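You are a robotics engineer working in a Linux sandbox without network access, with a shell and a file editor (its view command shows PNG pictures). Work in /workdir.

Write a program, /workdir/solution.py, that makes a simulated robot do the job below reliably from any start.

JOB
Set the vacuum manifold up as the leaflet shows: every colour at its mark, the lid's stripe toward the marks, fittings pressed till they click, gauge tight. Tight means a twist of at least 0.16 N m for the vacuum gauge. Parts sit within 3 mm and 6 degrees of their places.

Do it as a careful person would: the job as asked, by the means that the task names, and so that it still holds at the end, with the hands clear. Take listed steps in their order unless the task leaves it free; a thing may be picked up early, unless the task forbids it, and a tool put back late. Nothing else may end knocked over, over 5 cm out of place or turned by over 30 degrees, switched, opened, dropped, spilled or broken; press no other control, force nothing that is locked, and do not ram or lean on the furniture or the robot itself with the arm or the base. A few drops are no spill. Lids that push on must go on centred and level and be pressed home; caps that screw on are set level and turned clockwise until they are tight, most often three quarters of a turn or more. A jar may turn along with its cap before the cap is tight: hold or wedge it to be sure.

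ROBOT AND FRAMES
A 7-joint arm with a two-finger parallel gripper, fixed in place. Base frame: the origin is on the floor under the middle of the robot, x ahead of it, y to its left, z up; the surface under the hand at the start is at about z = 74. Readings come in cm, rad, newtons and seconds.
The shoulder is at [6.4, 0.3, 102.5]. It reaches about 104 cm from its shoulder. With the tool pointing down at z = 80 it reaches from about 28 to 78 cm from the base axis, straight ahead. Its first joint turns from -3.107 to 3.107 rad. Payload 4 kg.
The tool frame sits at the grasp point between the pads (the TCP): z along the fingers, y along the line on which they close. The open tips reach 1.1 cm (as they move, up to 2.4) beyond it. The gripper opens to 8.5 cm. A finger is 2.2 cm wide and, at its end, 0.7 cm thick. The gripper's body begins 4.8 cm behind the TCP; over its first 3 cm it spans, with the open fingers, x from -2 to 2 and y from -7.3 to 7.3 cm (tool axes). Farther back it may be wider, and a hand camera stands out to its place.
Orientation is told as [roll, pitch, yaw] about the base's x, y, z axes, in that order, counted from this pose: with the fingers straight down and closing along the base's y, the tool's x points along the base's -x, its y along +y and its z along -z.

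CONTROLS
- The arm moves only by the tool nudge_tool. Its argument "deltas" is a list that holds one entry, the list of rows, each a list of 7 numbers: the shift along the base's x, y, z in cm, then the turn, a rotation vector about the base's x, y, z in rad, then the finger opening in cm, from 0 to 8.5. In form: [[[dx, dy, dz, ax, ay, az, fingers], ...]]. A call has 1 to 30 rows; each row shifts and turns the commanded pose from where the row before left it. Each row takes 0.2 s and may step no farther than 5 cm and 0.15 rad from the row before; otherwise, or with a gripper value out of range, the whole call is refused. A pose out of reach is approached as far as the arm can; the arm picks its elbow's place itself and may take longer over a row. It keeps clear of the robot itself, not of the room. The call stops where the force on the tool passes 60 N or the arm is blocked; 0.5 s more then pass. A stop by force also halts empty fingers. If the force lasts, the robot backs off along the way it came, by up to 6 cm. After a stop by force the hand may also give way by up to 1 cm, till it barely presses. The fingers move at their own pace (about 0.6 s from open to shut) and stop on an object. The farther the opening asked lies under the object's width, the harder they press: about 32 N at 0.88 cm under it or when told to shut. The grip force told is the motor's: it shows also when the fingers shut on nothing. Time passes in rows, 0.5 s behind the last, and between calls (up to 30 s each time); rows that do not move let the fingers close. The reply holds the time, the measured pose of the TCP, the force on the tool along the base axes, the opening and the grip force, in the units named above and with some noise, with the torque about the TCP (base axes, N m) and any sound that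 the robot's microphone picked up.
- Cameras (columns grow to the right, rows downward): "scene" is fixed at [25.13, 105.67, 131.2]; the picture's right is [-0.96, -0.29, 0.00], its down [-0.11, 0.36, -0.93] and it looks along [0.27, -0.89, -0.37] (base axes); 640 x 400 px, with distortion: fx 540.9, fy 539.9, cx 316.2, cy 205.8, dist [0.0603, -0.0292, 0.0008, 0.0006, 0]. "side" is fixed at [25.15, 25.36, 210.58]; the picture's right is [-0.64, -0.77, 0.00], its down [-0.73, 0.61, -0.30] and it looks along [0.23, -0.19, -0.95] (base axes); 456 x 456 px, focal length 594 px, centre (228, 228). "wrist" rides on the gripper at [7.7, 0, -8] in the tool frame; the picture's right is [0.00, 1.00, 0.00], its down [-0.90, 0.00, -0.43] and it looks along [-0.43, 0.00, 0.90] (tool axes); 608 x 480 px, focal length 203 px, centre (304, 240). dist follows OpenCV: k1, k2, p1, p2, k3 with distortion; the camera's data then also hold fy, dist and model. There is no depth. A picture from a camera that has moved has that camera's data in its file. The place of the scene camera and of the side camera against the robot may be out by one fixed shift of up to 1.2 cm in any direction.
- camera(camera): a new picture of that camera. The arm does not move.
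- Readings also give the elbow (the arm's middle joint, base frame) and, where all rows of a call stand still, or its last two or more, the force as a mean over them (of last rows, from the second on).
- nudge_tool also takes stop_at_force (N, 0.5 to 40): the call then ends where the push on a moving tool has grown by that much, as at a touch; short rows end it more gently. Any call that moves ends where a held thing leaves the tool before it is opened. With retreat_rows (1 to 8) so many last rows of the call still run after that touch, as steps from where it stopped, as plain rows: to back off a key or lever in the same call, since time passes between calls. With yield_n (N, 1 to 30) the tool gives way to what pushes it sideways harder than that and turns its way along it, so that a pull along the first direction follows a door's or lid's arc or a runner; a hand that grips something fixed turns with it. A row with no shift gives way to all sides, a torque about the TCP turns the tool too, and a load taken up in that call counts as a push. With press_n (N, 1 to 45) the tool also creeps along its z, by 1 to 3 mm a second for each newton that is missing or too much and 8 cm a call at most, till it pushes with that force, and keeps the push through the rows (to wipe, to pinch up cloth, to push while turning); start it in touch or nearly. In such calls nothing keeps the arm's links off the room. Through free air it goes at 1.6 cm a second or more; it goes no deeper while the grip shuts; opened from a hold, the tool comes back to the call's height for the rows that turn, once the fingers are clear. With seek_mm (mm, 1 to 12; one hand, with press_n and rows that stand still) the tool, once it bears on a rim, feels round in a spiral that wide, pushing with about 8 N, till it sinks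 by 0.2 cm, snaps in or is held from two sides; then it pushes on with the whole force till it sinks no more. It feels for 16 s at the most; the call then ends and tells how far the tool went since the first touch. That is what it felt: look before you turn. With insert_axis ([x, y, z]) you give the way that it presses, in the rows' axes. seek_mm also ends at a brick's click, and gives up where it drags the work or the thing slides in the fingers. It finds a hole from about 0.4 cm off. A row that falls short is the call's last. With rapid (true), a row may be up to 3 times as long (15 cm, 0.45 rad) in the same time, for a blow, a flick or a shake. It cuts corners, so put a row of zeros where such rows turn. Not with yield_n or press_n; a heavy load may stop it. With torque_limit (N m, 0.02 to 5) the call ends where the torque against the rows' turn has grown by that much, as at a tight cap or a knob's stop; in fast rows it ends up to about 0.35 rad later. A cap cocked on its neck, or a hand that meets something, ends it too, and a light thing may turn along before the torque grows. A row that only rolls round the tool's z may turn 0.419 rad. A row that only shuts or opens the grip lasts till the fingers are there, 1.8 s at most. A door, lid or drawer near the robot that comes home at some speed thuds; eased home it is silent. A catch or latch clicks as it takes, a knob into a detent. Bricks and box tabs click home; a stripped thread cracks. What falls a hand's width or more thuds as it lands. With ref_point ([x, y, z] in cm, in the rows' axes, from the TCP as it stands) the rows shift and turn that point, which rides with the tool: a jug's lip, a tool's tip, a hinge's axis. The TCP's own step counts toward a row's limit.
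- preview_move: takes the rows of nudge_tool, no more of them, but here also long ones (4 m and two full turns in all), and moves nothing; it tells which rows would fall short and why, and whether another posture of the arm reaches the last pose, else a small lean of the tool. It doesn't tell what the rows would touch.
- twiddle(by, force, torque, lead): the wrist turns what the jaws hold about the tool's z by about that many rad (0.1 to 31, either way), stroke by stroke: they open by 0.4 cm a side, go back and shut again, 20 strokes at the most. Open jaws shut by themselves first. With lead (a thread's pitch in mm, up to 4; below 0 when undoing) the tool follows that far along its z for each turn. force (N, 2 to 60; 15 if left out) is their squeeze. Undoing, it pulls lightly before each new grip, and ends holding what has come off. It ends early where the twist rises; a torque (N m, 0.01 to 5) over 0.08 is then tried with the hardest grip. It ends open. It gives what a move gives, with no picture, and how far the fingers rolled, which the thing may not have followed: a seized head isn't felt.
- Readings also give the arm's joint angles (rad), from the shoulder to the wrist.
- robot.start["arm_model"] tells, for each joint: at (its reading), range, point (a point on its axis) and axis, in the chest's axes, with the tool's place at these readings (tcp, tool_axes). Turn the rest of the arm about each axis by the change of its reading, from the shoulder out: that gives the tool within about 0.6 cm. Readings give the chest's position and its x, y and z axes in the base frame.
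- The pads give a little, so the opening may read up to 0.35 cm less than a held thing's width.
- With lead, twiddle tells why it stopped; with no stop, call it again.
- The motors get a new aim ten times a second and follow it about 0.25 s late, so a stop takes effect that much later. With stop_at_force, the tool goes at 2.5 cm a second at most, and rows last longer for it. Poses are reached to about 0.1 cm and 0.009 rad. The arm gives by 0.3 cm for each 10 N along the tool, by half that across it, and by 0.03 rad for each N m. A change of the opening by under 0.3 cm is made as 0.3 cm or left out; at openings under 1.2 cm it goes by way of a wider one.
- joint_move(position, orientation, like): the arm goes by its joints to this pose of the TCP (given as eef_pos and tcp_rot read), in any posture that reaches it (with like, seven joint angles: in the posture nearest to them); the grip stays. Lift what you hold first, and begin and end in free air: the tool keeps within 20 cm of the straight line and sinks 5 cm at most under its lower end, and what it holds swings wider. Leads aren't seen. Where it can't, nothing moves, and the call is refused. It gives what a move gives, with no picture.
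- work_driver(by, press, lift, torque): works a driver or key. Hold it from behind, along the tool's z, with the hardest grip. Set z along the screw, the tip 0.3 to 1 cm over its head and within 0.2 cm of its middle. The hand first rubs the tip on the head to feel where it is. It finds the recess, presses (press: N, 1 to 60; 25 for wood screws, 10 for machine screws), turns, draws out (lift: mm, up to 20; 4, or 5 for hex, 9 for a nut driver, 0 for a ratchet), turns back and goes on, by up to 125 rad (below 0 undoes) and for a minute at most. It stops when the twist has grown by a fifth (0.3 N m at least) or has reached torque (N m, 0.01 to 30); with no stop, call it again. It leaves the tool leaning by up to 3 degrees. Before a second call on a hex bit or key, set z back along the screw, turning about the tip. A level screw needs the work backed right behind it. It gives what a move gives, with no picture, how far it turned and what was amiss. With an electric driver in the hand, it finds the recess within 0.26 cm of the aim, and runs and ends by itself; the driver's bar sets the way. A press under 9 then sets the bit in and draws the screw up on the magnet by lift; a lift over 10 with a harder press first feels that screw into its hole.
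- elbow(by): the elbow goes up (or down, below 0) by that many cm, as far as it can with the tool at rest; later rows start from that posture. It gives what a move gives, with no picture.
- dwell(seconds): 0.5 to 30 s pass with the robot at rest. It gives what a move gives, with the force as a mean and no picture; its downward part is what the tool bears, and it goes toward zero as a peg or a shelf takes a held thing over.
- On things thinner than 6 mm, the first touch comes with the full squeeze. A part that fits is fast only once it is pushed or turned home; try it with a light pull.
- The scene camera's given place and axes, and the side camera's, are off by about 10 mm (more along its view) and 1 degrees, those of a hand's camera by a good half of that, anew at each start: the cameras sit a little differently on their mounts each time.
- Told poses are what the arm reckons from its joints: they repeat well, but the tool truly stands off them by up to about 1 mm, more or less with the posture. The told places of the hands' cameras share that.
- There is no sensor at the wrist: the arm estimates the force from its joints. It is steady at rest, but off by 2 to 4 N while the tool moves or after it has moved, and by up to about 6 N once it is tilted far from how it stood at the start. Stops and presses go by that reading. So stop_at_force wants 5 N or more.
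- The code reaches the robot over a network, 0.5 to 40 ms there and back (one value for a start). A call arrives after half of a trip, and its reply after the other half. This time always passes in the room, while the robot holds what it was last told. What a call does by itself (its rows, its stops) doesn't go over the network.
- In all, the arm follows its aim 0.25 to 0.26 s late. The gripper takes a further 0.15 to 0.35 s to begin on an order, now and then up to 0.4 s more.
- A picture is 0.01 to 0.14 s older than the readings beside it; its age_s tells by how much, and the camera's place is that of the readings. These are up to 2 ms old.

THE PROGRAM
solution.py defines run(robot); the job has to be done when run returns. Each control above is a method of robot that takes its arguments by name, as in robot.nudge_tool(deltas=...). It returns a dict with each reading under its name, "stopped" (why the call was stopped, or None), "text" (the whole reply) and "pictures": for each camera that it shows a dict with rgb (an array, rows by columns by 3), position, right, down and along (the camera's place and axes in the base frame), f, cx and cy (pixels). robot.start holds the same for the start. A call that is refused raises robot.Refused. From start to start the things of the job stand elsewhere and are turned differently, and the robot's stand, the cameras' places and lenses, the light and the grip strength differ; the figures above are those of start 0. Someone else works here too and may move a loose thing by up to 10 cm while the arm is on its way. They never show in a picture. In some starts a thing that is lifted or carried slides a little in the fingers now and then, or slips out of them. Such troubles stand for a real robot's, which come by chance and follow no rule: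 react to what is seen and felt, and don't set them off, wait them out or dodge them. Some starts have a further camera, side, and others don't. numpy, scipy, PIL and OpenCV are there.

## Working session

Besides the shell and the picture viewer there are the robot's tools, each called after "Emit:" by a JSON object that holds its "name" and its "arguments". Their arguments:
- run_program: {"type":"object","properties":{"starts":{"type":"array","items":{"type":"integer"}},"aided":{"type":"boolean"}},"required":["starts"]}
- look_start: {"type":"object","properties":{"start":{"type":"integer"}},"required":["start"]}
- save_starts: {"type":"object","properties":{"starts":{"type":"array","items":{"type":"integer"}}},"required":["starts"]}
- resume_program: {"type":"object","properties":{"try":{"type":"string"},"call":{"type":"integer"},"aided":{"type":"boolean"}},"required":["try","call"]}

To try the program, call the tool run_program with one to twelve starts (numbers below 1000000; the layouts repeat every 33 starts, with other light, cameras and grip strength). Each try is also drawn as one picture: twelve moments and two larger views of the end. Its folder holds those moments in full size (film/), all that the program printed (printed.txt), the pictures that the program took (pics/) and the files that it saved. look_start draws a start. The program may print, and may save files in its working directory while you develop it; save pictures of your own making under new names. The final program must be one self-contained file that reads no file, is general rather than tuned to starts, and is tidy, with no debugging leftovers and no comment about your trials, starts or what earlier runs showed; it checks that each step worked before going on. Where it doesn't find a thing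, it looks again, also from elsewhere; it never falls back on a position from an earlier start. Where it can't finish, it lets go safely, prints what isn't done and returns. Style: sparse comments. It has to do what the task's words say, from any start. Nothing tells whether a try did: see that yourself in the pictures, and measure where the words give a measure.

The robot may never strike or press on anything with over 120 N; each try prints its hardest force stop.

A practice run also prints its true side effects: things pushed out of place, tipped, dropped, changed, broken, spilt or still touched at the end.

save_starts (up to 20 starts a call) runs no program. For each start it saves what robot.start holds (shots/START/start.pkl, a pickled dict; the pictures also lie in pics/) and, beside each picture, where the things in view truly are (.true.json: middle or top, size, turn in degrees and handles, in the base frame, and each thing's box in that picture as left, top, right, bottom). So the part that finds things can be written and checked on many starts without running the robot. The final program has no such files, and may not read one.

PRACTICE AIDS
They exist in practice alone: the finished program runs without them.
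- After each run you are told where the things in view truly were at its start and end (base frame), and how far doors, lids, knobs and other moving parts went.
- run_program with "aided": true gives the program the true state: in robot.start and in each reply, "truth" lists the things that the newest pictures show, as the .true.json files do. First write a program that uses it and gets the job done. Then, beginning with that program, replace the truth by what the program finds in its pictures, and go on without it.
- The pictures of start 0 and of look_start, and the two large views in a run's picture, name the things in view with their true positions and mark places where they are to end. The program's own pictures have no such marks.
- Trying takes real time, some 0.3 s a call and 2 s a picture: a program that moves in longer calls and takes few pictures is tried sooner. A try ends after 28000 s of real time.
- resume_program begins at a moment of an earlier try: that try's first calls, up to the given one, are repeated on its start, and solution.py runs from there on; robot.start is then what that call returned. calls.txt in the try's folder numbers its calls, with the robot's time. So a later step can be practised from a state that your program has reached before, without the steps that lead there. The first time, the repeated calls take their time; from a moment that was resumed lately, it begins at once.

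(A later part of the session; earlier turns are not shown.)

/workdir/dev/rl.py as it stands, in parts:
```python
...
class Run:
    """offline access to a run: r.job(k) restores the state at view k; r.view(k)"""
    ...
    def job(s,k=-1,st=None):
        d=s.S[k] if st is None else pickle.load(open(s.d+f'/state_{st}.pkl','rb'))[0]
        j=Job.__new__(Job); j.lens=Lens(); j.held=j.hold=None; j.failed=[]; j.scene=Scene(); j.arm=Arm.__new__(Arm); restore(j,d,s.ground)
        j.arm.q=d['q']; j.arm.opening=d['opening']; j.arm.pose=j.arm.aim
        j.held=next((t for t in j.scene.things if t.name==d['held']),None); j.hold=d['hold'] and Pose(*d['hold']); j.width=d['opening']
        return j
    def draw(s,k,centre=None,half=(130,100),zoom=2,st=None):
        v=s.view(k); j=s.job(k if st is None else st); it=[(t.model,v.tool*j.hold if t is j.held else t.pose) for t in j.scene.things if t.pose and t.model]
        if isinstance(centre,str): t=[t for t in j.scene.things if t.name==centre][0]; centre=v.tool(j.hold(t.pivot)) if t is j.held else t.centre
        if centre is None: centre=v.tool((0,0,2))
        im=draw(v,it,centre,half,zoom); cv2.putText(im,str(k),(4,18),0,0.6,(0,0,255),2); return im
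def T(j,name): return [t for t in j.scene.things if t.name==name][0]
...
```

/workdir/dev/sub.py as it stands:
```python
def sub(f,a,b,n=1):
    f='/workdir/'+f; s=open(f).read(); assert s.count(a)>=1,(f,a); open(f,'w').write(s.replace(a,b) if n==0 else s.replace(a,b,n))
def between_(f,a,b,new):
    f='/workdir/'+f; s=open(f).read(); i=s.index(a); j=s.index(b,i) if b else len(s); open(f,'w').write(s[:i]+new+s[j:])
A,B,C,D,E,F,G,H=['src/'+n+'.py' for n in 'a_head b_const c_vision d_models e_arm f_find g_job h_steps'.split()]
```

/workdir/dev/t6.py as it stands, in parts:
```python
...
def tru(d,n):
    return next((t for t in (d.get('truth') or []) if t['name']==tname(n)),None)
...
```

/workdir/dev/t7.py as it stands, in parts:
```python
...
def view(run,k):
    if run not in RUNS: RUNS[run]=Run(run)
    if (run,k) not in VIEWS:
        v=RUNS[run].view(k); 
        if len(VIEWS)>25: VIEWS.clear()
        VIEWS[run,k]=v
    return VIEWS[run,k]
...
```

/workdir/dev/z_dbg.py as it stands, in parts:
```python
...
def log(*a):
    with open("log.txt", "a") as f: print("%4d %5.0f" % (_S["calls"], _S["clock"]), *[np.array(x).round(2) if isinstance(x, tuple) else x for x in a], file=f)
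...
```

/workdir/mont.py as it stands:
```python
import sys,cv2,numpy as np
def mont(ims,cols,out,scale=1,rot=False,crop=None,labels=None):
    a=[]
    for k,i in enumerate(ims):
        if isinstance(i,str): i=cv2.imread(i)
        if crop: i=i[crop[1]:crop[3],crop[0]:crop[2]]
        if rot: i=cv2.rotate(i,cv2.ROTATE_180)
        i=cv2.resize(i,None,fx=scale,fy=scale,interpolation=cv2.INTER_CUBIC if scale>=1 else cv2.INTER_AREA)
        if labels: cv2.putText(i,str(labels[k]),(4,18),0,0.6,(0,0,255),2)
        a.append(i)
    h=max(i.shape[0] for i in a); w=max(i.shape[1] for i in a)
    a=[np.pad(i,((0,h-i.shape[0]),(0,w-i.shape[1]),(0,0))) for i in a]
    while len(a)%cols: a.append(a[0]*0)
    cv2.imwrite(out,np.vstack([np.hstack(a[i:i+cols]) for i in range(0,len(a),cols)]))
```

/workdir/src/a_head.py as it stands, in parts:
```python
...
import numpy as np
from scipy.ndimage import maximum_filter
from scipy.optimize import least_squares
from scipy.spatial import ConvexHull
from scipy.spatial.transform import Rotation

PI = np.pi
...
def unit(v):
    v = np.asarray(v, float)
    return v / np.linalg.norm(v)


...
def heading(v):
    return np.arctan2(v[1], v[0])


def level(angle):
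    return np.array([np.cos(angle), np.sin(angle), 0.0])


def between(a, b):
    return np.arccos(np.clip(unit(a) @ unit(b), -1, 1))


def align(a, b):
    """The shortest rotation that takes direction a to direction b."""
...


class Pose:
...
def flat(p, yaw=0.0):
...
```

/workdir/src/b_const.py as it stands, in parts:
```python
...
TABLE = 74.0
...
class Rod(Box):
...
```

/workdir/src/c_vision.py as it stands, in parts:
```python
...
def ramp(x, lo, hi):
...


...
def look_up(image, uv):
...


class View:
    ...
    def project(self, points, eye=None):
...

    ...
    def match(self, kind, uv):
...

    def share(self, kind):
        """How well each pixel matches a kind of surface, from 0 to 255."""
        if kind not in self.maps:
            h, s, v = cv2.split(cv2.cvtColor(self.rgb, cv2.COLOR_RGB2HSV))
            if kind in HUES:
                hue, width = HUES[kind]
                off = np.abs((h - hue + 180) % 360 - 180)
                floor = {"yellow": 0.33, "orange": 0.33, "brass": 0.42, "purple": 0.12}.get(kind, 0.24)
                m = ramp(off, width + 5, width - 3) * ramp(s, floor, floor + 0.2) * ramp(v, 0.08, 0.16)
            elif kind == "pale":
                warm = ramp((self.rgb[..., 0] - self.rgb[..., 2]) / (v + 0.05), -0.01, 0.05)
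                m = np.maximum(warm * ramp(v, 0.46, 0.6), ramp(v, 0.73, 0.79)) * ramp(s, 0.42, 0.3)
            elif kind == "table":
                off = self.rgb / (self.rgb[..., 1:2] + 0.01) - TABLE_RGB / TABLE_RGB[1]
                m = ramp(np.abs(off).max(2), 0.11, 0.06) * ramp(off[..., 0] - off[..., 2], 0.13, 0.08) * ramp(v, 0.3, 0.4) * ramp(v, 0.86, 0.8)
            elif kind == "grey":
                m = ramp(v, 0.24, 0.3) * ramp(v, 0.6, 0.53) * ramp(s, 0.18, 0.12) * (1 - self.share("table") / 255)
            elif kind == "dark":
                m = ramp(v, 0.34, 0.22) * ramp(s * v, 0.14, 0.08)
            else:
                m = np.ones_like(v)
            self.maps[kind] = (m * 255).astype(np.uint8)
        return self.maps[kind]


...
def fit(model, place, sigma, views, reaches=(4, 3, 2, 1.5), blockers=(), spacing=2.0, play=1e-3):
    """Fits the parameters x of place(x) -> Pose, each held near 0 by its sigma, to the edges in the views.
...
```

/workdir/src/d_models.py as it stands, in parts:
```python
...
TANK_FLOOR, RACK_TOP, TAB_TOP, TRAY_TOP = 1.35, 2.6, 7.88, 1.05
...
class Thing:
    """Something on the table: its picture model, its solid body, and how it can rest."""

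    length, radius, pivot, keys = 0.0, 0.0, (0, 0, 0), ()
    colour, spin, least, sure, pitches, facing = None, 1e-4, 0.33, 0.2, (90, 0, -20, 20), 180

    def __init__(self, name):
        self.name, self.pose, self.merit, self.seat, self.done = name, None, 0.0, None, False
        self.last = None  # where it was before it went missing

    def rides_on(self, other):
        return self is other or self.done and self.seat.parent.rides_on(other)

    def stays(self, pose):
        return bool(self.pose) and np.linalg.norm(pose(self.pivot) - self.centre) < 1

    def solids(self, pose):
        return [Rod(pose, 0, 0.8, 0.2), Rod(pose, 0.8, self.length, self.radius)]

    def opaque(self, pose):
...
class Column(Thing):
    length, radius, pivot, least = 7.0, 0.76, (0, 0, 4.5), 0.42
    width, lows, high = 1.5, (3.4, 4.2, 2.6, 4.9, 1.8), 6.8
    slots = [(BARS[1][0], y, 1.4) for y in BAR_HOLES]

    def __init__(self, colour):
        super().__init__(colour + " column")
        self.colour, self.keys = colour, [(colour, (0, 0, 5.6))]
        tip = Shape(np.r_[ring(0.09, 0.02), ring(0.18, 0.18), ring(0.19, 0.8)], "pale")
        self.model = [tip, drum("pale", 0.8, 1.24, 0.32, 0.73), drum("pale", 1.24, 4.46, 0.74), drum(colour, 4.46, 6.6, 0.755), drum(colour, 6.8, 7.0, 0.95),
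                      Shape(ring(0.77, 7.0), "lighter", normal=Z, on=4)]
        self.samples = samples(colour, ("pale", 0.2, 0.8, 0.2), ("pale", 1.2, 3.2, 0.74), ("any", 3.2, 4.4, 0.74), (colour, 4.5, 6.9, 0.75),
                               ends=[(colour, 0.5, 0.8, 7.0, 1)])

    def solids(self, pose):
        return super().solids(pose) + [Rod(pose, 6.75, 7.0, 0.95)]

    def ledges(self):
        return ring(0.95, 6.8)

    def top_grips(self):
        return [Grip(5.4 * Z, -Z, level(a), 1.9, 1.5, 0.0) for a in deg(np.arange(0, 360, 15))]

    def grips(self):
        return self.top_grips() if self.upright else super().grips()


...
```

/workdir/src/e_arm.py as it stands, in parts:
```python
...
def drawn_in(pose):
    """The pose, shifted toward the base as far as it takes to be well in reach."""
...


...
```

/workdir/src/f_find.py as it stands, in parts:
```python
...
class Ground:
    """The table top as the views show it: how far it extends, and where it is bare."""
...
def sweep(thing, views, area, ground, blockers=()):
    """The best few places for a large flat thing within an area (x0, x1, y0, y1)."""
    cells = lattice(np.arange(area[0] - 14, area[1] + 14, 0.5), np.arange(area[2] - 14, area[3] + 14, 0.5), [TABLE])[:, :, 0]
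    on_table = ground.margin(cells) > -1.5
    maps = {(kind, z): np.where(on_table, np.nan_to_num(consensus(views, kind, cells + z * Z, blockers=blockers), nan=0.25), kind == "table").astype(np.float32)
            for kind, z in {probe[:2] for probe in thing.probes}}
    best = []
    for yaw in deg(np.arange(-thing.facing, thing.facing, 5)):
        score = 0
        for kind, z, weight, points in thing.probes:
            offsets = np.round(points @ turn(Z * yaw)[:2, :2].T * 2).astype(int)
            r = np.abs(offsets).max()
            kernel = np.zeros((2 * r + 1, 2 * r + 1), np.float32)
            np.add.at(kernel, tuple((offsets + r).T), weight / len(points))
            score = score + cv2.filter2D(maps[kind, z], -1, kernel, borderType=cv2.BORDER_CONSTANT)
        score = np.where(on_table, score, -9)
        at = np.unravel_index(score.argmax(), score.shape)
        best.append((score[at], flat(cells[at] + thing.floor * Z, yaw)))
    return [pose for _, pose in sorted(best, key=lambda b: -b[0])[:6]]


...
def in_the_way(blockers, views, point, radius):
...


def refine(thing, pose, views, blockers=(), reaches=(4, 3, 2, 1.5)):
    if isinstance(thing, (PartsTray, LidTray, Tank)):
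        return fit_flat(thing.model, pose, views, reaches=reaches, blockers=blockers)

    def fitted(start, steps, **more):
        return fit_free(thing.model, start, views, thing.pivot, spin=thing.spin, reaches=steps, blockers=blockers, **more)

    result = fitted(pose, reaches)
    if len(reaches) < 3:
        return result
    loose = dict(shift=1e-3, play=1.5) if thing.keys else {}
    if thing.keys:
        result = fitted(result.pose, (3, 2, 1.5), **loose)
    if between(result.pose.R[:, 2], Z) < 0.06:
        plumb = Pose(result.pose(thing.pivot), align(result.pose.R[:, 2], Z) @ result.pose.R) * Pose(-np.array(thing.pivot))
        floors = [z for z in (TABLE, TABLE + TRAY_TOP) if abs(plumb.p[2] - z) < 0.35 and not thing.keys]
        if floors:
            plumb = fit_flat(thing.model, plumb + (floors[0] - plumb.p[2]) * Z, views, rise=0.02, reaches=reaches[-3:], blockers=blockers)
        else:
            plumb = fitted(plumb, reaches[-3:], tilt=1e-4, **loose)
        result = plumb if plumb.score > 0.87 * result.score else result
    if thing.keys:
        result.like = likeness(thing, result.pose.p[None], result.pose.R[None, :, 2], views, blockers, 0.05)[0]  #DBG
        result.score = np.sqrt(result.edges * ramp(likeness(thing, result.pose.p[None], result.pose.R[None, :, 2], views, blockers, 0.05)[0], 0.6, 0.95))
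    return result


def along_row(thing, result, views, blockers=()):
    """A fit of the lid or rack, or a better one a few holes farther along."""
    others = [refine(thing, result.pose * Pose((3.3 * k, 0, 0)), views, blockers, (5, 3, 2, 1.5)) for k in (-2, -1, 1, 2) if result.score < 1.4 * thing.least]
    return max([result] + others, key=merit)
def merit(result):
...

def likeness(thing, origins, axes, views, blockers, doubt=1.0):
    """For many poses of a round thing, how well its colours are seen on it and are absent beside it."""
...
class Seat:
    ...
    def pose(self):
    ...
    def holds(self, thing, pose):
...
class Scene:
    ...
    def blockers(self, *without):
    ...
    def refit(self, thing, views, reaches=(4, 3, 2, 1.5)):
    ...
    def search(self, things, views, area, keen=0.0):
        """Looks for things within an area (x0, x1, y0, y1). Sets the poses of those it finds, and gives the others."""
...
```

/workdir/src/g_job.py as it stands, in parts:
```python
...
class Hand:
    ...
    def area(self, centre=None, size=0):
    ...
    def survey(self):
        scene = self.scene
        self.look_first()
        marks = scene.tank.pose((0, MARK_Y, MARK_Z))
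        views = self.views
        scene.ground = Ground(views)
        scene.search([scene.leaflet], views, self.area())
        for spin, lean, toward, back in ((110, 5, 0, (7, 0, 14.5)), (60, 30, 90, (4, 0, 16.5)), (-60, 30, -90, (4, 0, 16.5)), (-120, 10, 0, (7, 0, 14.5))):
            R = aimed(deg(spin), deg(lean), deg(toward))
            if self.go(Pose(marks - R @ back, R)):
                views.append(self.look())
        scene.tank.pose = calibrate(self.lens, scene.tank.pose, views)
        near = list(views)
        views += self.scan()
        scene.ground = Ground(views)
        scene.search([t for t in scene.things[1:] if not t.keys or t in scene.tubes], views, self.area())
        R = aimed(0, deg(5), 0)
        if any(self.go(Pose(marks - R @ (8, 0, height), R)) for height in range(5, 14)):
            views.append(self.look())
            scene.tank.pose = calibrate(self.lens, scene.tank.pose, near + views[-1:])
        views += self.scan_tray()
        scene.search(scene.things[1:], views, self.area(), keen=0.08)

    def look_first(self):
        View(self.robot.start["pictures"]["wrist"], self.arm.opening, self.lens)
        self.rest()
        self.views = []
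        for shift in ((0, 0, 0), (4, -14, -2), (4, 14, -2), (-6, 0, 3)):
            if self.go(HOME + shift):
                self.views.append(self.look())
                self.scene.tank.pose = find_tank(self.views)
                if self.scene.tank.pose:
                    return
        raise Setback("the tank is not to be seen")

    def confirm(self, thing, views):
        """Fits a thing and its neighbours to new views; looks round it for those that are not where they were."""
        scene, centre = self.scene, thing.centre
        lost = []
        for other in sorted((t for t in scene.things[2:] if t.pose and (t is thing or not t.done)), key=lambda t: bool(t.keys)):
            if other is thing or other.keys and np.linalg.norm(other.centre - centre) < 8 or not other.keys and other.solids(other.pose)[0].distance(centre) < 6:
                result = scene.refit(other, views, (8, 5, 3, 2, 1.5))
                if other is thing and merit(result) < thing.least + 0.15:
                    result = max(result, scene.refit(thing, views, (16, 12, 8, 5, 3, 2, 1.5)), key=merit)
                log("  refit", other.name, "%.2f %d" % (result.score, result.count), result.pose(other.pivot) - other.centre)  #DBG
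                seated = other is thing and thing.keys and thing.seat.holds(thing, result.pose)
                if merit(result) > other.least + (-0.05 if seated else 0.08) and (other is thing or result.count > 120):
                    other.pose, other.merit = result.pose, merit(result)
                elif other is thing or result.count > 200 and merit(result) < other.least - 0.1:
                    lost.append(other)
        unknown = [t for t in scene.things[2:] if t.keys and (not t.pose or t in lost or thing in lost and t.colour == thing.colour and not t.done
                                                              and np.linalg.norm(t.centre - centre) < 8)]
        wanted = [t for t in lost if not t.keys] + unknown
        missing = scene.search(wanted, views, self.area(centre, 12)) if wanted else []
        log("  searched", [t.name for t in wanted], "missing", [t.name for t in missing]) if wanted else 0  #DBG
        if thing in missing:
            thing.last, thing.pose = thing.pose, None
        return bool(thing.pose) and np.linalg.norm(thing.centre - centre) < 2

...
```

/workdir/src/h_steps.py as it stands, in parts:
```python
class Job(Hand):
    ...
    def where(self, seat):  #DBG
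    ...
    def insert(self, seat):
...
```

```bash
cd /workdir/dev; cat > /tmp/a.py <<'E'
import sys; sys.path.insert(0,'/workdir/dev')
from t6 import *
ims=[]
r=Run('032_start4')
for k in (90,91): ims.append(r.draw(k,'plug',(50,40),4,90)); print(tru(r.S[k],'plug'))
r=Run('032_start22')
for k,d in enumerate(r.S):
    t=tru(d,'plug')
    if t and 100<k<125 : print(k,d['calls'],t['centre'],t['tilt'],t['yaw'],d['things']['plug'][0] and d['things']['plug'][0][0])
for k in (100,101,102,103): ims.append(r.draw(k,'plug',(50,40),4,102 if k<103 else 103))
for k in (108,109,110): ims.append(r.draw(k,np.array([59.3,-11.1,75.4]),(50,40),4))
mont(ims,3,'/workdir/v/a.png')
E
python3 /tmp/a.py; grep -n "not found" ../runs/032_start15/log.txt
```

```text
{'name': 'blanking plug', 'centre': [61.1, 6.7, 86.8], 'size': [1.2, 1.2, 2.4], 'yaw': 158.0, 'tilt': 0, 'foot_top_z': [85.6, 88.0]}
{'name': 'blanking plug', 'centre': [61.1, 6.7, 86.8], 'size': [1.2, 1.2, 2.4], 'yaw': 158.0, 'tilt': 0, 'foot_top_z': [85.6, 88.0]}
101 432 [42.2, -16.2, 74.6] 90 -111.0 [ 41.47 -16.95  73.77]
102 436 [42.2, -16.2, 74.6] 90 -111.0 [ 41.74 -17.24  74.07]
103 443 [42.1, -16.2, 77.6] 90 -22.0 [ 41.71 -17.21  74.02]
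104 445 [63.8, -4.4, 89.2] 26 -139.0 [ 41.71 -17.21  74.02]
105 447 [63.6, -4.3, 88.1] 26 -139.0 [ 41.71 -17.21  74.02]
106 475 [59.3, -11.1, 75.4] 90 9.0 [63.28 -4.44 84.8 ]
107 477 [59.3, -11.1, 75.4] 90 9.0 [63.28 -4.44 84.8 ]
108 479 [59.3, -11.1, 75.4] 90 9.0 None
109 481 [59.3, -11.1, 75.4] 90 9.0 None
110 483 [59.3, -11.1, 75.4] 90 9.0 None
111 485 [59.3, -11.1, 75.4] 90 9.0 None
112 487 [59.3, -11.1, 75.4] 90 9.0 None
113 489 [59.3, -11.1, 75.4] 90 9.0 None
114 491 [59.3, -11.1, 75.4] 90 9.0 None
115 493 [59.3, -11.1, 75.4] 90 9.0 None
116 495 [59.3, -11.1, 75.4] 90 9.0 None
117 497 [59.3, -11.1, 75.4] 90 9.0 None
118 499 [59.3, -11.1, 75.4] 90 9.0 None
119 501 [59.3, -11.1, 75.4] 90 9.0 None
120 503 [59.3, -11.1, 75.4] 90 9.0 None
121 505 [59.3, -11.1, 75.4] 90 9.0 None
122 507 [59.3, -11.1, 75.4] 90 9.0 None
123 509 [59.3, -11.1, 75.4] 90 9.0 None
124 511 [59.3, -11.1, 75.4] 90 9.0 None
380: 432   653   SETBACK not found
860:1072  1594   SETBACK not found
```

View /workdir/v/a.png

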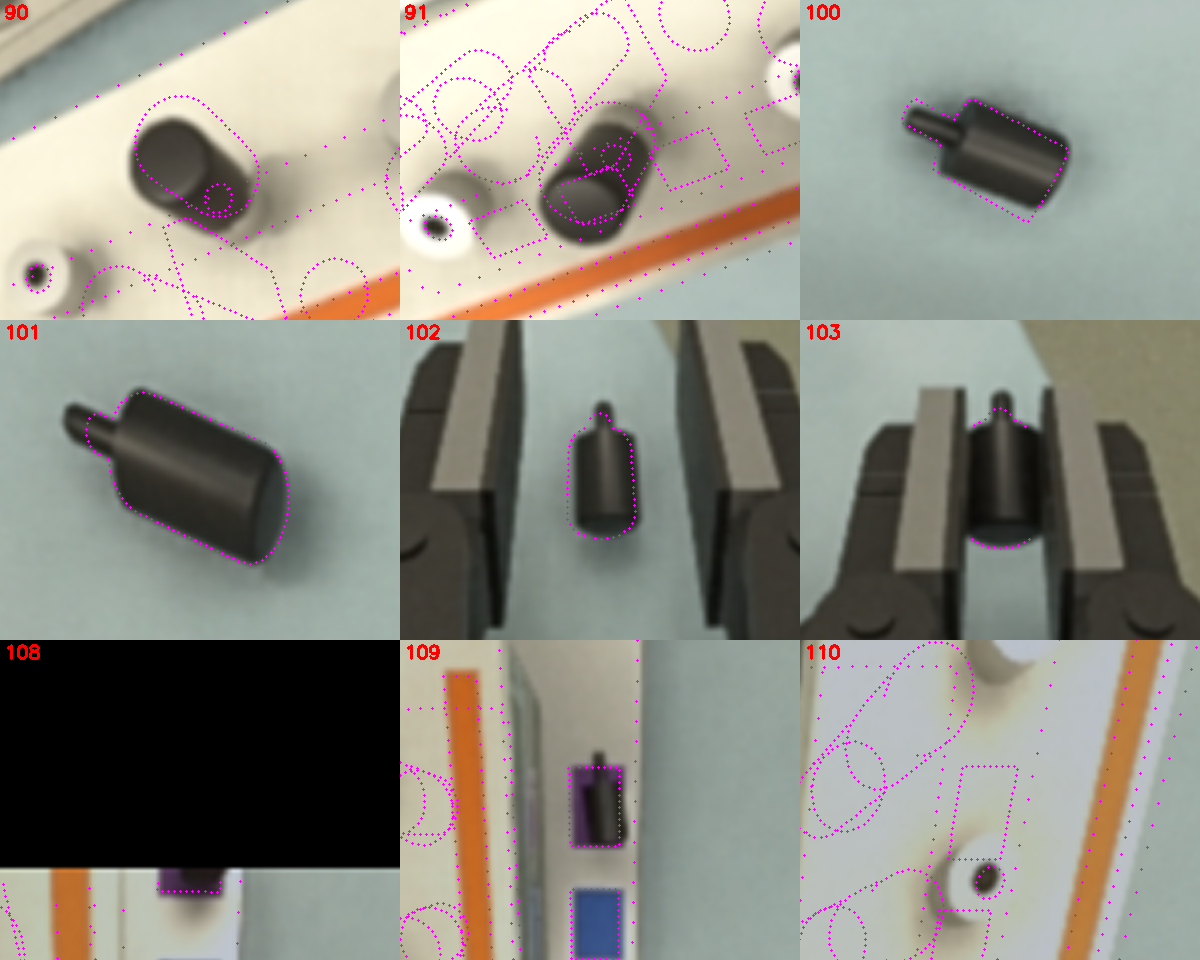

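```bash
cd /workdir/dev; cat > /tmp/a.py <<'E'
import sys; sys.path.insert(0,'/workdir/dev')
from t6 import *
import lib
r=Run('032_start4'); j=r.job(91); vs=[r.view(90),r.view(91)]; sc=j.scene; t=sc.plug
print(t.pose.p,t.seat.pose.p)
for p in (t.pose,t.seat.pose,t.seat.pose+0.1*Z):
    bl=in_the_way(sc.blockers(t),vs,t.centre,1.7)
    f=refine(t,p,vs,bl,(8,5,3,2,1.5)); print(f.pose.p,f.pose.R[:,2],f.edges,f.like,f.score,f.count, likeness(t,p.p[None],p.R[None,:,2],vs,bl,0.05))
ims=[]
for v in vs:
    ims.append(draw(v,[(t.model,f.pose)],t.centre,(30,30),6,bl))
    w=copy(v); w.rgb=np.repeat(v.share('dark')[...,None]/255.,3,2); ims.append(draw(w,[],t.centre,(30,30),6))
    uv=v.project(t.seat.pose((0,0,2.4)))[0]; print(look_up(v.rgb,uv[None]), v.lens.gain)
mont(ims,4,'/workdir/v/a.png')
E
python3 /tmp/a.py; sed -n '310,322p' ../runs/032_start15/log.txt | cut -c1-150;  sed -n '785,800p' ../runs/032_start15/log.txt | cut -c1-150
```

```text
[61.4   6.46 85.46] [61.11  6.62 85.5 ]
[61.12  6.68 85.47] [ 0. -0.  1.] 0.48055554717778126 0.6761150745664897 0.3232757394758363 90 [0.62]
[61.12  6.67 85.47] [-0. -0.  1.] 0.4855941810620019 0.6773106120682528 0.3275082697088311 91 [0.66]
[61.12  6.67 85.48] [-0. -0.  1.] 0.48909872291983797 0.6773106120682528 0.32868796158029573 91 [0.69]
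[[0.29 0.28 0.24]] 1.0391011238098145
[[0.3  0.29 0.26]] 1.0391011238098145
 361   544   push 3 {} {'stopped': None}
 361   544   eased [-0.08 -0.13 -0.1 ] tilt [-0.7  0.1] F [2.4 1.6 1. ]
 365   548 lid trouble 0.4
 368   551   look 91
 370   555   look 92
 370   555   refit lid 0.73 665 [ 0.04 -0.13  0.32]
 370   555   at [ 73.62 -11.91  83.82] [ 0. -0.  1.] yaw -97.7 merit 0.73 seat [ 73.73 -11.89  83.6 ]
 370   555 MARK lid True real 674
 370   555 green stopcock trouble 0.2
 372   559   look 93
 374   560   look 94
 374   560   refit parts tray 0.47 378 [ 0.05  0.02 -0.  ]
 374   560   refit red column 0.64 367 [ 0.03 -0.04 -0.04]
 952  1427   hold firm 0.44 77 [ 0.03 -0.03  0.    0.    0.   -0.   -0.   -0.   -0.  ] slid 0.46 [ 0.09 -0.02 -0.12  0.   -0.07 -0.   -0.   -0.   -0. 
 954  1431   look 213
 954  1431   hold firm 0.25 77 [ 0.01 -0.03 -0.    0.    0.   -0.   -0.   -0.   -0.  ] slid 0.48 [ 0.1  -0.01  0.01  0.   -0.12 -0.   -0.   -0.    0. 
 954  1431   sight parts tray 0.66 252 [-0.02 -0.18 -0.01 -0.03]
 954  1431   hover error [-0.28 -0.11 -1.23  0.01  0.12  0.  ]
 956  1433   look 214
 956  1433   hold firm 0.55 72 [-0.01  0.    0.   -0.   -0.   -0.   -0.    0.    0.  ] slid 0.55 [-0.02  0.    0.04 -0.   -0.    0.   -0.    0.    0. 
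 956  1433   sight parts tray 0.73 260 [-0.03  0.07 -0.04 -0.12]
 956  1433   hover error [-0.14 -0.01  0.01  0.    0.    0.  ]
 958  1434   over [-0.    0.07  2.98] tilt [ 0.4 -0.1] F [ 2.7 -2.6  0.8]
 959  1437   lowered [0.13 0.05 1.  ] tilt [ 0.2 -0.1] F [ 5.  -0.9  3.2] False
 961  1439   down [0.13 0.02 0.1 ] tilt [ 0.3 -0.1] F [ 1.8 -2.1  3. ] True
 965  1443 purple column trouble 0.4
 968  1446   look 215
 970  1448   look 216
 970  1448   refit parts tray 0.62 169 [ 0.04 -0.12 -0.  ]
```

View /workdir/v/a.png

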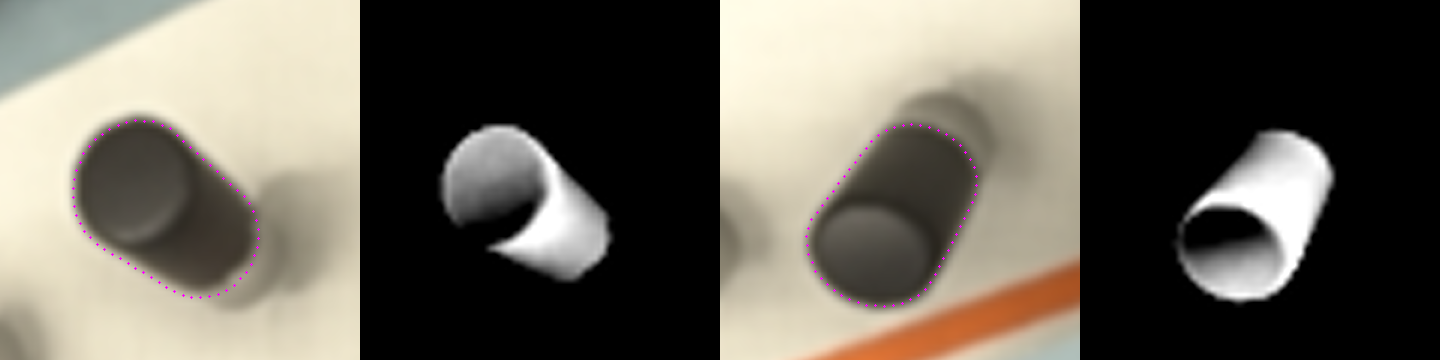

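```bash
cd /workdir; cat > dev/t8.py <<'E'
import re,glob,sys,numpy as np
vec=lambda s:np.array(re.search(r'\[([^\]]*)\]',s).group(1).split(),float)
for d in sorted(sum([glob.glob(f'/workdir/runs/{a}*') for a in sys.argv[1:]],[])):
    out=[];cur=None
    for l in open(d+'/log.txt'):
        m=re.match(r' *\d+ +\d+ (\w.*) trouble',l)
        if m: cur=dict(n=m.group(1),taps=[],pr=[],click=0); out.append(cur)
        elif '  tap' in l: cur['taps'].append(vec(l))
        elif '  pressed' in l: cur['pr'].append((l.split()[3],vec(l)))
        elif 'HEARD snap' in l: cur['click']=1
    print(d[-11:],end=' ')
    for c in out:
        if c['n']=='lid' or not(c['taps'] or c['pr']): continue
        s=c['n'][0]+c['n'].split()[-1][0].upper()
        if c['taps']: s+=' %dt(%.2f z%.2f)'%(len(c['taps']),np.hypot(*c['taps'][-1][:2]),c['taps'][-1][2])
        if c['pr']:
            p0=c['taps'][-1] if c['taps'] else c['pr'][0][1]
            s+=' '+','.join('%s:%.2f'%(f,np.hypot(*(p-p0)[:2])) for f,p in c['pr'][:3])+('' if c['click'] else '!')
        print(s,end=' | ')
    print()
E
python3 dev/t8.py 032; grep -h twiddle runs/032*/log.txt | cut -c1-160 | head -8
```

```text
/032_start0 
032_start12 bS 3t(0.17 z0.28) | bS 15:0.00,24:0.04 | gS 2t(0.11 z0.25) | gS 15:0.00,24:0.09 | pP 1t(0.01 z0.11) 15:0.09,24:0.08 | rS 1t(0.05 z0.35) | rS 15:0.00,24:0.09 | pS 1t(0.04 z0.31) | pS 15:0.00,24:0.08 | yS 3t(0.14 z0.32) | yS 15:0.00,24:0.09 | rC 12t(0.26 z0.09) 15:0.28,24:0.46,30:0.56! | gC 14t(0.32 z0.39) 15:0.16 | bC 10t(0.21 z0.62) 15:0.08,24:0.29 | pC 14t(0.45 z0.13) 15:0.04,24:0.19,30:0.33! | pC 9t(0.32 z0.18) 15:0.04,24:0.19,30:0.36! | yC 7t(0.40 z0.19) 15:0.08,24:0.43,30:0.59 | pC 11t(0.34 z0.40) 15:0.13,24:0.40,30:0.68! | yC 7t(0.27 z0.33) 15:0.02 | rC 7t(0.33 z0.18) 15:0.03,24:0.13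,30:0.28! | rC 7t(0.27 z0.37) 15:0.07 | 
032_start15 rS 7t(0.13 z-0.05) | rS 15:0.00,24:0.08 | yS 1t(0.04 z-0.06) | yS 15:0.00,24:0.04 | pS 10t(0.16 z0.02) | pS 15:0.00,24:0.04 | pP 4t(0.15 z-0.08) | pP 15:0.00,24:0.04 | bS 2t(0.10 z-0.14) | bS 15:0.00,24:0.04 | gS 1t(0.07 z0.02) | gS 15:0.00,24:0.02 | 
/032_start2 yS 2t(0.12 z0.29) | yS 15:0.00,24:0.14 | pS 3t(0.09 z0.29) | pS 15:0.00,24:0.16 | pP 1t(0.05 z0.21) | pP 15:0.00,24:0.01 | rS 1t(0.09 z0.20) | rS 15:0.00,24:0.07 | gS 1t(0.02 z0.28) | gS 15:0.00,24:0.09 | bS 3t(0.16 z0.30) | bS 15:0.00,24:0.06 | yC 3t(0.11 z0.24) 15:0.19,24:0.39 | rC 6t(0.24 z0.26) 15:0.05 | gC 2t(0.13 z0.22) 15:0.14,24:0.35 | pC 3t(0.17 z0.12) 15:0.15,24:0.29 | bC 7t(0.29 z0.23) 15:0.10,24:0.27 | 
032_start22 yS 2t(0.09 z0.15) | yS 15:0.00,24:0.09 | pP 5t(0.32 z0.09) 15:0.04,24:0.30,30:0.29! | rS 1t(0.04 z0.12) | rS 15:0.00,24:0.11 | gS 2t(0.16 z0.03) | gS 15:0.00,24:0.10 | pS 2t(0.14 z0.10) | pS 15:0.00,24:0.02 | bS 1t(0.05 z0.07) | bS 15:0.00,24:0.11,30:0.10 | gC 13t(0.32 z-0.00) 15:0.17 | bC 2t(0.21 z0.12) 15:0.23 | pC 10t(0.43 z-0.07) 15:0.32,24:0.53,30:0.48! | yC 14t(0.30 z0.03) 15:0.20 | rC 14t(0.26 z0.02) 15:0.24 | 
/032_start4 rS 4t(0.09 z0.15) | rS 15:0.00,24:0.03 | pP 8t(0.33 z-0.04) | pS 6t(0.19 z0.17) | pS 15:0.00,24:0.02 | gS 1t(0.08 z0.14) | gS 15:0.00,24:0.04 | bS 1t(0.04 z0.20) | bS 15:0.00,24:0.10 | yS 9t(0.39 z0.16) | pP 15:0.00,24:0.04 | bC 10t(0.26 z0.06) 15:0.12,24:0.35,30:0.48! | pC 2t(0.18 z0.12) 15:0.13,24:0.34 | bC 8t(0.25 z0.11) 15:0.21 | rC 8t(0.36 z0.08) 15:0.09,24:0.32,30:0.49! | rC 6t(0.28 z0.02) 15:0.12,24:0.46,30:0.68! | rC 22t(0.27 z0.11) 15:0.28 | 
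/032_start9 bS 2t(0.07 z0.49) | bS 15:0.00,24:0.04,30:0.04 | pS 28t(0.14 z1.10) | pP 10t(0.29 z0.39) | pP 15:0.00,24:0.01 | yS 9t(0.34 z0.42) | yS 15:0.00,24:0.06 | rS 5t(0.16 z0.42) | rS 15:0.00,24:0.05 | pS 4t(0.27 z0.41) | pS 15:0.00,24:0.06 | gS 3t(0.06 z0.38) | gS 15:0.00,24:0.04 | pC 9t(0.38 z0.38) 15:0.04,24:0.32,30:0.61! | pC 6t(0.15 z0.43) 15:0.05 | yC 3t(0.15 z0.47) 15:0.18 | gC 7t(0.25 z0.43) 15:0.16 | rC 3t(0.17 z0.49) 15:0.11 | bC 8t(0.34 z0.41) 15:0.13 | 
  75   191   twiddle [ 57.91 -22.69  84.67] None 12.008
  76   252   twiddle [ 57.87 -22.71  84.57] None 12.008
  77   276   twiddle [ 57.92 -22.67  84.6 ] the twist at the wrist rose to the torque asked for 1.239
  76   182   twiddle [58.48 -6.66 84.6 ] None 12.008
  77   243   twiddle [58.38 -6.69 84.53] None 12.008
  78   258   twiddle [58.4  -6.66 84.53] the twist at the wrist rose to the torque asked for 0.716
  79   201   twiddle [ 64.02 -18.57  84.67] None 12.008
  80   260   twiddle [ 64.11 -18.53  84.65] None 12.008
```

```bash
cd /workdir/dev; cat > /tmp/a.py <<'E'
import sys; sys.path.insert(0,'/workdir/dev')
from t6 import *
for s in (2,4,9,12,15,22):
    r=Run(f'032_start{s}')
    k=next(k for k,d in enumerate(r.S) if d['things']['lid'][2])
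    d=r.S[k]; lid=Pose(*d['things']['lid'][0]); tank=Pose(*d['things']['tank'][0])
    t=next(tru(d,'lid') for d in r.S[k:] if tru(d,'lid')); tt=next(t for d in r.S[k:] for t in d['truth'] if t['name']=='manifold tank')
    print(s,'lid',lid.p,lid.R[:,2],'tank',tank.p,'true',t['centre'],t['tilt'],t['foot_top_z'],tt['foot_top_z'],'mount',d['mount'][0],'off',d['offset'])
    st=[(n,tru(d,n)) for d in r.S[-30:] for n in d['things'] if 'stopcock' in n and d['things'][n][2] and tru(d,n)]
    print('    ',{n[:3]:t['foot_top_z'] for n,t in st})
E
python3 /tmp/a.py; grep -h -B12 "MARK lid" ../runs/032_start9/log.txt | grep -v look | cut -c1-140; grep -h "calibrated" ../runs/032*/log.txt
```

```text
2 lid [61.81  8.97 83.5 ] [0. 0. 1.] tank [61.86  8.95 73.95] true [61.8, 8.9, 84.9] 0 [83.6, 86.3] [74.0, 84.2] mount [ 8.15  0.28 -9.14] off [ 0.06  0.05 -0.02  0.    0.    0.  ]
     {'red': [85.5, 88.7], 'yel': [85.5, 88.7], 'gre': [85.5, 88.7], 'blu': [85.5, 88.7]}
4 lid [61.19  8.36 83.61] [ 0. -0.  1.] tank [61.19  8.33 74.  ] true [61.2, 8.3, 84.9] 0 [83.6, 86.3] [74.0, 84.2] mount [ 7.76 -0.05 -7.52] off [-0.03  0.07 -0.02 -0.   -0.   -0.  ]
     {'red': [85.5, 88.7], 'gre': [85.5, 88.7], 'blu': [85.5, 88.7]}
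9 lid [62.17  3.1  83.36] [-0.  0.  1.] tank [62.15  2.91 74.  ] true [62.1, 3.0, 84.9] 0 [83.6, 86.3] [74.0, 84.2] mount [ 7.77  0.27 -7.23] off [-0.08  0.06 -0.02  0.    0.    0.  ]
     {'red': [85.5, 88.7], 'yel': [85.5, 88.7], 'gre': [85.5, 88.7], 'blu': [85.5, 88.7]}
12 lid [60.78 -6.84 83.46] [ 0. -0.  1.] tank [60.77 -6.87 73.99] true [60.7, -7.0, 84.9] 0 [83.6, 86.3] [74.0, 84.2] mount [ 7.56  0.02 -7.64] off [-0.07 -0.07 -0.03  0.   -0.    0.  ]
     {'red': [85.5, 88.7], 'yel': [85.5, 88.7], 'gre': [85.5, 88.7], 'blu': [85.5, 88.7]}
15 lid [ 73.62 -11.91  83.82] [ 0. -0.  1.] tank [ 73.73 -11.89  74.  ] true [73.7, -11.9, 84.9] 0 [83.6, 86.3] [74.0, 84.2] mount [ 7.75 -0.   -8.28] off [-0.02 -0.08 -0.02  0.   -0.    0.  ]
     {'red': [85.5, 88.7], 'yel': [85.5, 88.7], 'gre': [85.5, 88.7], 'blu': [85.5, 88.7]}
22 lid [63.59 -2.58 83.66] [0. 0. 1.] tank [63.7  -2.54 73.97] true [63.7, -2.5, 84.9] 0 [83.6, 86.3] [74.0, 84.2] mount [ 7.65 -0.18 -7.6 ] off [-0.1   0.01 -0.02 -0.    0.   -0.  ]
     {'red': [85.5, 88.7], 'yel': [85.5, 88.7], 'gre': [85.5, 88.7], 'blu': [85.5, 88.7]}
 294   569   hover error [-0.14 -0.03 -1.06  0.01 -0.01 -0.01]
 296   571   over [-0.02 -0.06  1.  ] tilt [0.1 0.2] F [-0.1  1.3 -1.9]
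 297   573   lowered [ 0.01 -0.08 -0.04] tilt [0.1 0.2] F [0.3 1.5 0.6] False
 298   575   push 12 {} {'stopped': None}
 298   575   pressed 12 [ 0.01 -0.05 -0.09] tilt [-0.1  0.4] F [-5.   0.3 12.3]
 299   577   push 3 {} {'stopped': None}
 299   577   eased [ 0.01 -0.09 -0.07] tilt [0.1 0.3] F [-0.6  1.1  0.9]
 303   581 lid trouble 0.4
 308   585   refit lid 0.66 657 [ 0.11  0.19 -0.17]
 308   585   at [62.17  3.1  83.36] [-0.  0.  1.] yaw -92.7 merit 0.66 seat [62.15  2.91 83.6 ]
 308   585 MARK lid True real 692
   5    10 calibrated 1 mad 0.14 [71.54 -6.5  74.  ] [ 7.67 -0.   -7.88]
  17    33 calibrated 2 mad 0.15 [71.36 -6.51 74.  ] [ 7.61  0.   -7.92]
  13    23 calibrated 5 mad 0.18 [60.69 -6.93 73.99] [ 7.59 -0.03 -7.64]
  25    49 calibrated 6 mad 0.25 [60.7  -6.93 73.99] [ 7.56  0.02 -7.64]
   5    12 calibrated 1 mad 0.15 [ 74.02 -11.89  74.  ] [ 7.71 -0.   -8.06]
  17    32 calibrated 2 mad 0.15 [ 73.66 -11.69  74.  ] [ 7.75 -0.   -8.28]
  13    21 calibrated 5 mad 0.12 [61.82  9.   73.96] [ 8.13  0.3  -9.13]
  25    44 calibrated 6 mad 0.15 [61.82  9.   73.95] [ 8.15  0.28 -9.14]
  13    22 calibrated 5 mad 0.16 [63.68 -2.51 73.98] [ 7.6  -0.12 -7.59]
  25    54 calibrated 6 mad 0.19 [63.68 -2.51 73.97] [ 7.65 -0.18 -7.6 ]
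  13    25 calibrated 5 mad 0.13 [61.15  8.34 74.  ] [ 7.86 -0.09 -7.51]
  25    48 calibrated 6 mad 0.20 [61.15  8.36 74.  ] [ 7.76 -0.05 -7.52]
  13    24 calibrated 5 mad 0.16 [62.1   2.91 74.  ] [ 7.82  0.27 -7.21]
  25    51 calibrated 6 mad 0.22 [62.1   2.92 74.  ] [ 7.77  0.27 -7.23]
```

```bash
cd /workdir/dev; cp -r ../src /tmp/src_032; python3 - <<'E'
from sub import *
sub(A,'from scipy.ndimage import maximum_filter\n','')
sub(A,'from scipy.spatial import ConvexHull\n','from scipy.spatial import ConvexHull\nfrom scipy.spatial.distance import cdist\n')
# dark relative to bright surroundings
sub(C,'''                m = ramp(v, 0.34, 0.22) * ramp(s * v, 0.14, 0.08)''','''                v = v / np.maximum(cv2.blur(v, (81, 81)) / 0.62, 1)
                m = ramp(v, 0.34, 0.22) * ramp(s * v, 0.14, 0.08)''')
# resting hypothesis
sub(D,'''    colour, spin, least, sure, pitches, facing = None, 1e-4, 0.33, 0.2, (90, 0, -20, 20), 180
''','''    colour, spin, least, sure, pitches, facing = None, 1e-4, 0.33, 0.2, (90, 0, -20, 20), 180
    slope = 0.0  # of the axis, when it lies on a level floor
''')
sub(D,'''    def solids(self, pose):
        return [Rod(pose, 0, 0.8, 0.2), Rod(pose, 0.8, self.length, self.radius)]
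''','''    def laid(self, pose, floor):
        """The nearest pose in which a round thing lies on a level floor."""
        axis = unit(level(heading(pose.R[:, 2])) + self.slope * Z)
        middle = np.r_[pose(self.pivot)[:2], floor + self.radius + 3 * self.slope]
        return Pose(middle, align(pose.R[:, 2], axis) @ pose.R) * Pose(-np.array(self.pivot))

    def solids(self, pose):
        return [Rod(pose, 0, 0.8, 0.2), Rod(pose, 0.8, self.length, self.radius)]
''')
sub(D,'''    length, radius, pivot, least = 7.0, 0.76, (0, 0, 4.5), 0.42
''','''    length, radius, pivot, least = 7.0, 0.76, (0, 0, 4.5), 0.42
    slope, pitches = 0.037, (90, 72, 0, -20, 20)
''')
sub(F,'''        result = plumb if plumb.score > 0.87 * result.score else result
    if thing.keys:
''','''        result = plumb if plumb.score > 0.87 * result.score else result
    elif thing.keys and abs(result.pose.R[2, 2]) < 0.55:
        middle = result.pose(thing.pivot)
        laid = thing.laid(result.pose, TABLE + TRAY_TOP * (middle[2] > TABLE + thing.radius + 0.6))
        if abs(laid(thing.pivot)[2] - middle[2]) < 0.5:
            lying = fit_lying(thing, laid, views, reaches=(5, 3, 2), blockers=blockers)
            lying = fit_lying(thing, lying.pose, views, 1e-3, reaches=(3, 2, 1.5), blockers=blockers, play=1.5)
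            result = lying if lying.score > (0.88 + 0.25 * between(laid.R[:, 2], result.pose.R[:, 2])) * result.score else result
    if thing.keys:
''')
sub(F,'''def refine(thing,''','''def fit_lying(thing, pose, views, shift=0.6, **more):
    middle = pose(thing.pivot)
    return fit(thing.model, lambda x: flat(middle + (*x[:2], 0), x[2]) * Pose(-middle) * pose * flat((0, 0, 0), x[3]), [shift, shift, 0.3, thing.spin], views, **more)


def refine(thing,''')
# leaflet
sub(F,'''        score = np.where(on_table, score, -9)
''','''        score = np.where(on_table & (cells[..., 0] > area[0]), score, -9)
''')
sub(G,'''        scene.ground = Ground(views)
        scene.search([scene.leaflet], views, self.area())
''','''        self.find_table(views)
''')
sub(G,'''        scene.ground = Ground(views)
        scene.search([t for t in scene.things[1:] if not t.keys or t in scene.tubes], views, self.area())
''','''        self.find_table(views)
        scene.search([t for t in scene.things[2:] if not t.keys or t in scene.tubes], views, self.area())
''')
sub(G,"scene.search(scene.things[1:], views, self.area(), keen=0.08)","scene.search(scene.things[2:], views, self.area(), keen=0.08)")
sub(G,'''    def look_first(self):''','''    def find_table(self, views):
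        """Finds the table top, and the leaflet that stands behind the tank."""
        scene = self.scene
        x, y, _ = scene.tank.pose.p
        scene.ground = Ground(views)
        scene.search([scene.leaflet], views, (x + 7, x + 25, y - 30, y + 30))

    def look_first(self):''')
sub(G,"if self.go(Pose(marks - R @ back, R)):","if any(self.go(drawn_in(Pose(marks - R @ back + rise * Z, R))) for rise in (0, 3, 6)):")
sub(G,"if any(self.go(Pose(marks - R @ (8, 0, height), R)) for height in range(5, 14)):","if any(self.go(drawn_in(Pose(marks - R @ (8, 0, height), R))) for height in range(5, 14)):")
sub(G,'''                seated = other is thing and thing.keys and thing.seat.holds(thing, result.pose)
                if merit(result) > other.least + (-0.05 if seated else 0.08) and (other is thing or result.count > 120):''','''                seated = other is thing and thing.keys and thing.seat.holds(thing, result.pose) and result.count > 40 and result.edges > 0.33
                if seated or merit(result) > other.least + 0.08 and (other is thing or result.count > 120):''')
E
cat > t9.py <<'E'
"""close-look fits against the truth"""
from t6 import *
import re,io,contextlib
def events(run):
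    cur=None;looks=[]
    for l in open(f'/workdir/runs/{run}/log.txt'):
        m=re.match(r' *\d+ +\d+ (\w.*) trouble',l)
        if m: cur=m.group(1)
        elif '  look' in l: looks.append(int(l.split()[-1]))
        elif cur and 'refit '+cur+' ' in l and not 'tray' in l: yield cur,looks[-2],looks[-1]
def go(run,sel):
    r=Run(run); out=[]
    for n,a,b in events(run):
        t=tru(r.S[b],n)
        if not t or n.split()[-1] not in sel: continue
        j=r.job(b); th=T(j,n); mid={Stopcock:(.29,0,1.6)}.get(type(th),(0,0,th.length/2))
        if not th.pose or np.linalg.norm(th.pose(mid)-t['centre'])>1.0: continue
        vs=[r.view(a),r.view(b)]
        f=j.scene.refit(th,vs,(8,5,3,2,1.5))
        if merit(f)<th.least+.15: f=max(f,j.scene.refit(th,vs,(16,12,8,5,3,2,1.5)),key=merit)
        e=np.array(t['centre'])-f.pose(mid); tilt=np.degrees(between(f.pose.R[:,2],Z))
        out.append((n,merit(f),f.edges,tilt,t['tilt'],*e))
        if abs(tilt-t['tilt'])>3.5 or np.linalg.norm(e)>.25 or merit(f)<th.least+.08: print(run,b,n,'merit %.2f edges %.2f tilt %.0f/%d'%out[-1][1:5],e)
    return out
if __name__=='__main__':
    A=sum([go(os.path.basename(d),('stopcock','plug','column')) for a in sys.argv[1:] for d in sorted(glob.glob(f'/workdir/runs/{a}*'))],[])
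    for kind in('stopcock','plug','column'):
        for lying in(0,1):
            B=np.array([a[1:] for a in A if kind in a[0] and (a[4]>45)==lying])
            if len(B): print(kind,lying,len(B),'merit %.2f tilt rms %.1f'%(B[:,0].mean(),np.sqrt(np.mean((B[:,2]-B[:,3])**2))),B[:,4:].mean(0),B[:,4:].std(0))
E
time python3 t9.py 032
```

```text
032_start12 87 blue stopcock merit 0.44 edges 0.45 tilt 0/0 [-0.03  0.02 -0.03]
032_start12 99 green stopcock merit 0.44 edges 0.35 tilt 0/0 [ 0.08 -0.08 -0.05]
032_start15 94 green stopcock merit 0.38 edges 0.52 tilt 0/0 [ 0.18 -0.09  0.01]
032_start15 99 green stopcock merit 0.35 edges 0.53 tilt 0/0 [ 0.13 -0.13 -0.  ]
032_start15 104 green stopcock merit 0.36 edges 0.54 tilt 0/0 [ 0.12 -0.12  0.  ]
032_start15 123 green stopcock merit 0.36 edges 0.56 tilt 0/0 [ 0.11 -0.11  0.02]
032_start15 169 blue stopcock merit 0.23 edges 0.34 tilt 6/0 [ 0.18 -0.15 -0.19]
032_start15 174 blue stopcock merit 0.48 edges 0.47 tilt 0/0 [ 0.04 -0.23 -0.13]
032_start15 178 green stopcock merit 0.47 edges 0.63 tilt 0/0 [-0.03  0.05 -0.01]
032_start2 127 green stopcock merit 0.51 edges 0.53 tilt 0/0 [ 0.01 -0.08 -0.  ]
032_start2 136 blue stopcock merit 0.45 edges 0.53 tilt 0/0 [-0.03 -0.1   0.02]
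032_start4 85 plug merit 0.84 edges 0.71 tilt 95/90 [-0.08 -0.06  0.02]
032_start4 163 green stopcock merit 0.47 edges 0.40 tilt 0/0 [ 0.04  0.   -0.08]
032_start4 175 blue stopcock merit 0.50 edges 0.36 tilt 0/0 [-0.01  0.02 -0.06]
032_start4 201 plug merit 0.77 edges 0.70 tilt 5/0 [-0.06  0.01  0.07]
032_start9 81 blue stopcock merit 0.43 edges 0.46 tilt 0/0 [ 0.08 -0.02 -0.07]
032_start9 160 green stopcock merit 0.51 edges 0.45 tilt 0/0 [ 0.06 -0.03 -0.07]
stopcock 0 29 merit 0.51 tilt rms 1.0 [ 0.04 -0.05 -0.04] [0.06 0.08 0.05]
stopcock 1 45 merit 0.77 tilt rms 0.5 [-0.    0.01  0.03] [0.06 0.07 0.05]
plug 0 5 merit 0.75 tilt rms 2.4 [-0.   -0.02  0.09] [0.07 0.05 0.03]
plug 1 6 merit 0.82 tilt rms 2.1 [ 0.   -0.01  0.  ] [0.05 0.03 0.01]
column 0 37 merit 0.71 tilt rms 0.5 [0.02 0.03 0.01] [0.05 0.06 0.05]
column 1 40 merit 0.67 tilt rms 0.5 [-0.   -0.01 -0.02] [0.04 0.05 0.03]
real	0m25.844s
user	0m24.842s
sys	0m0.687s
```

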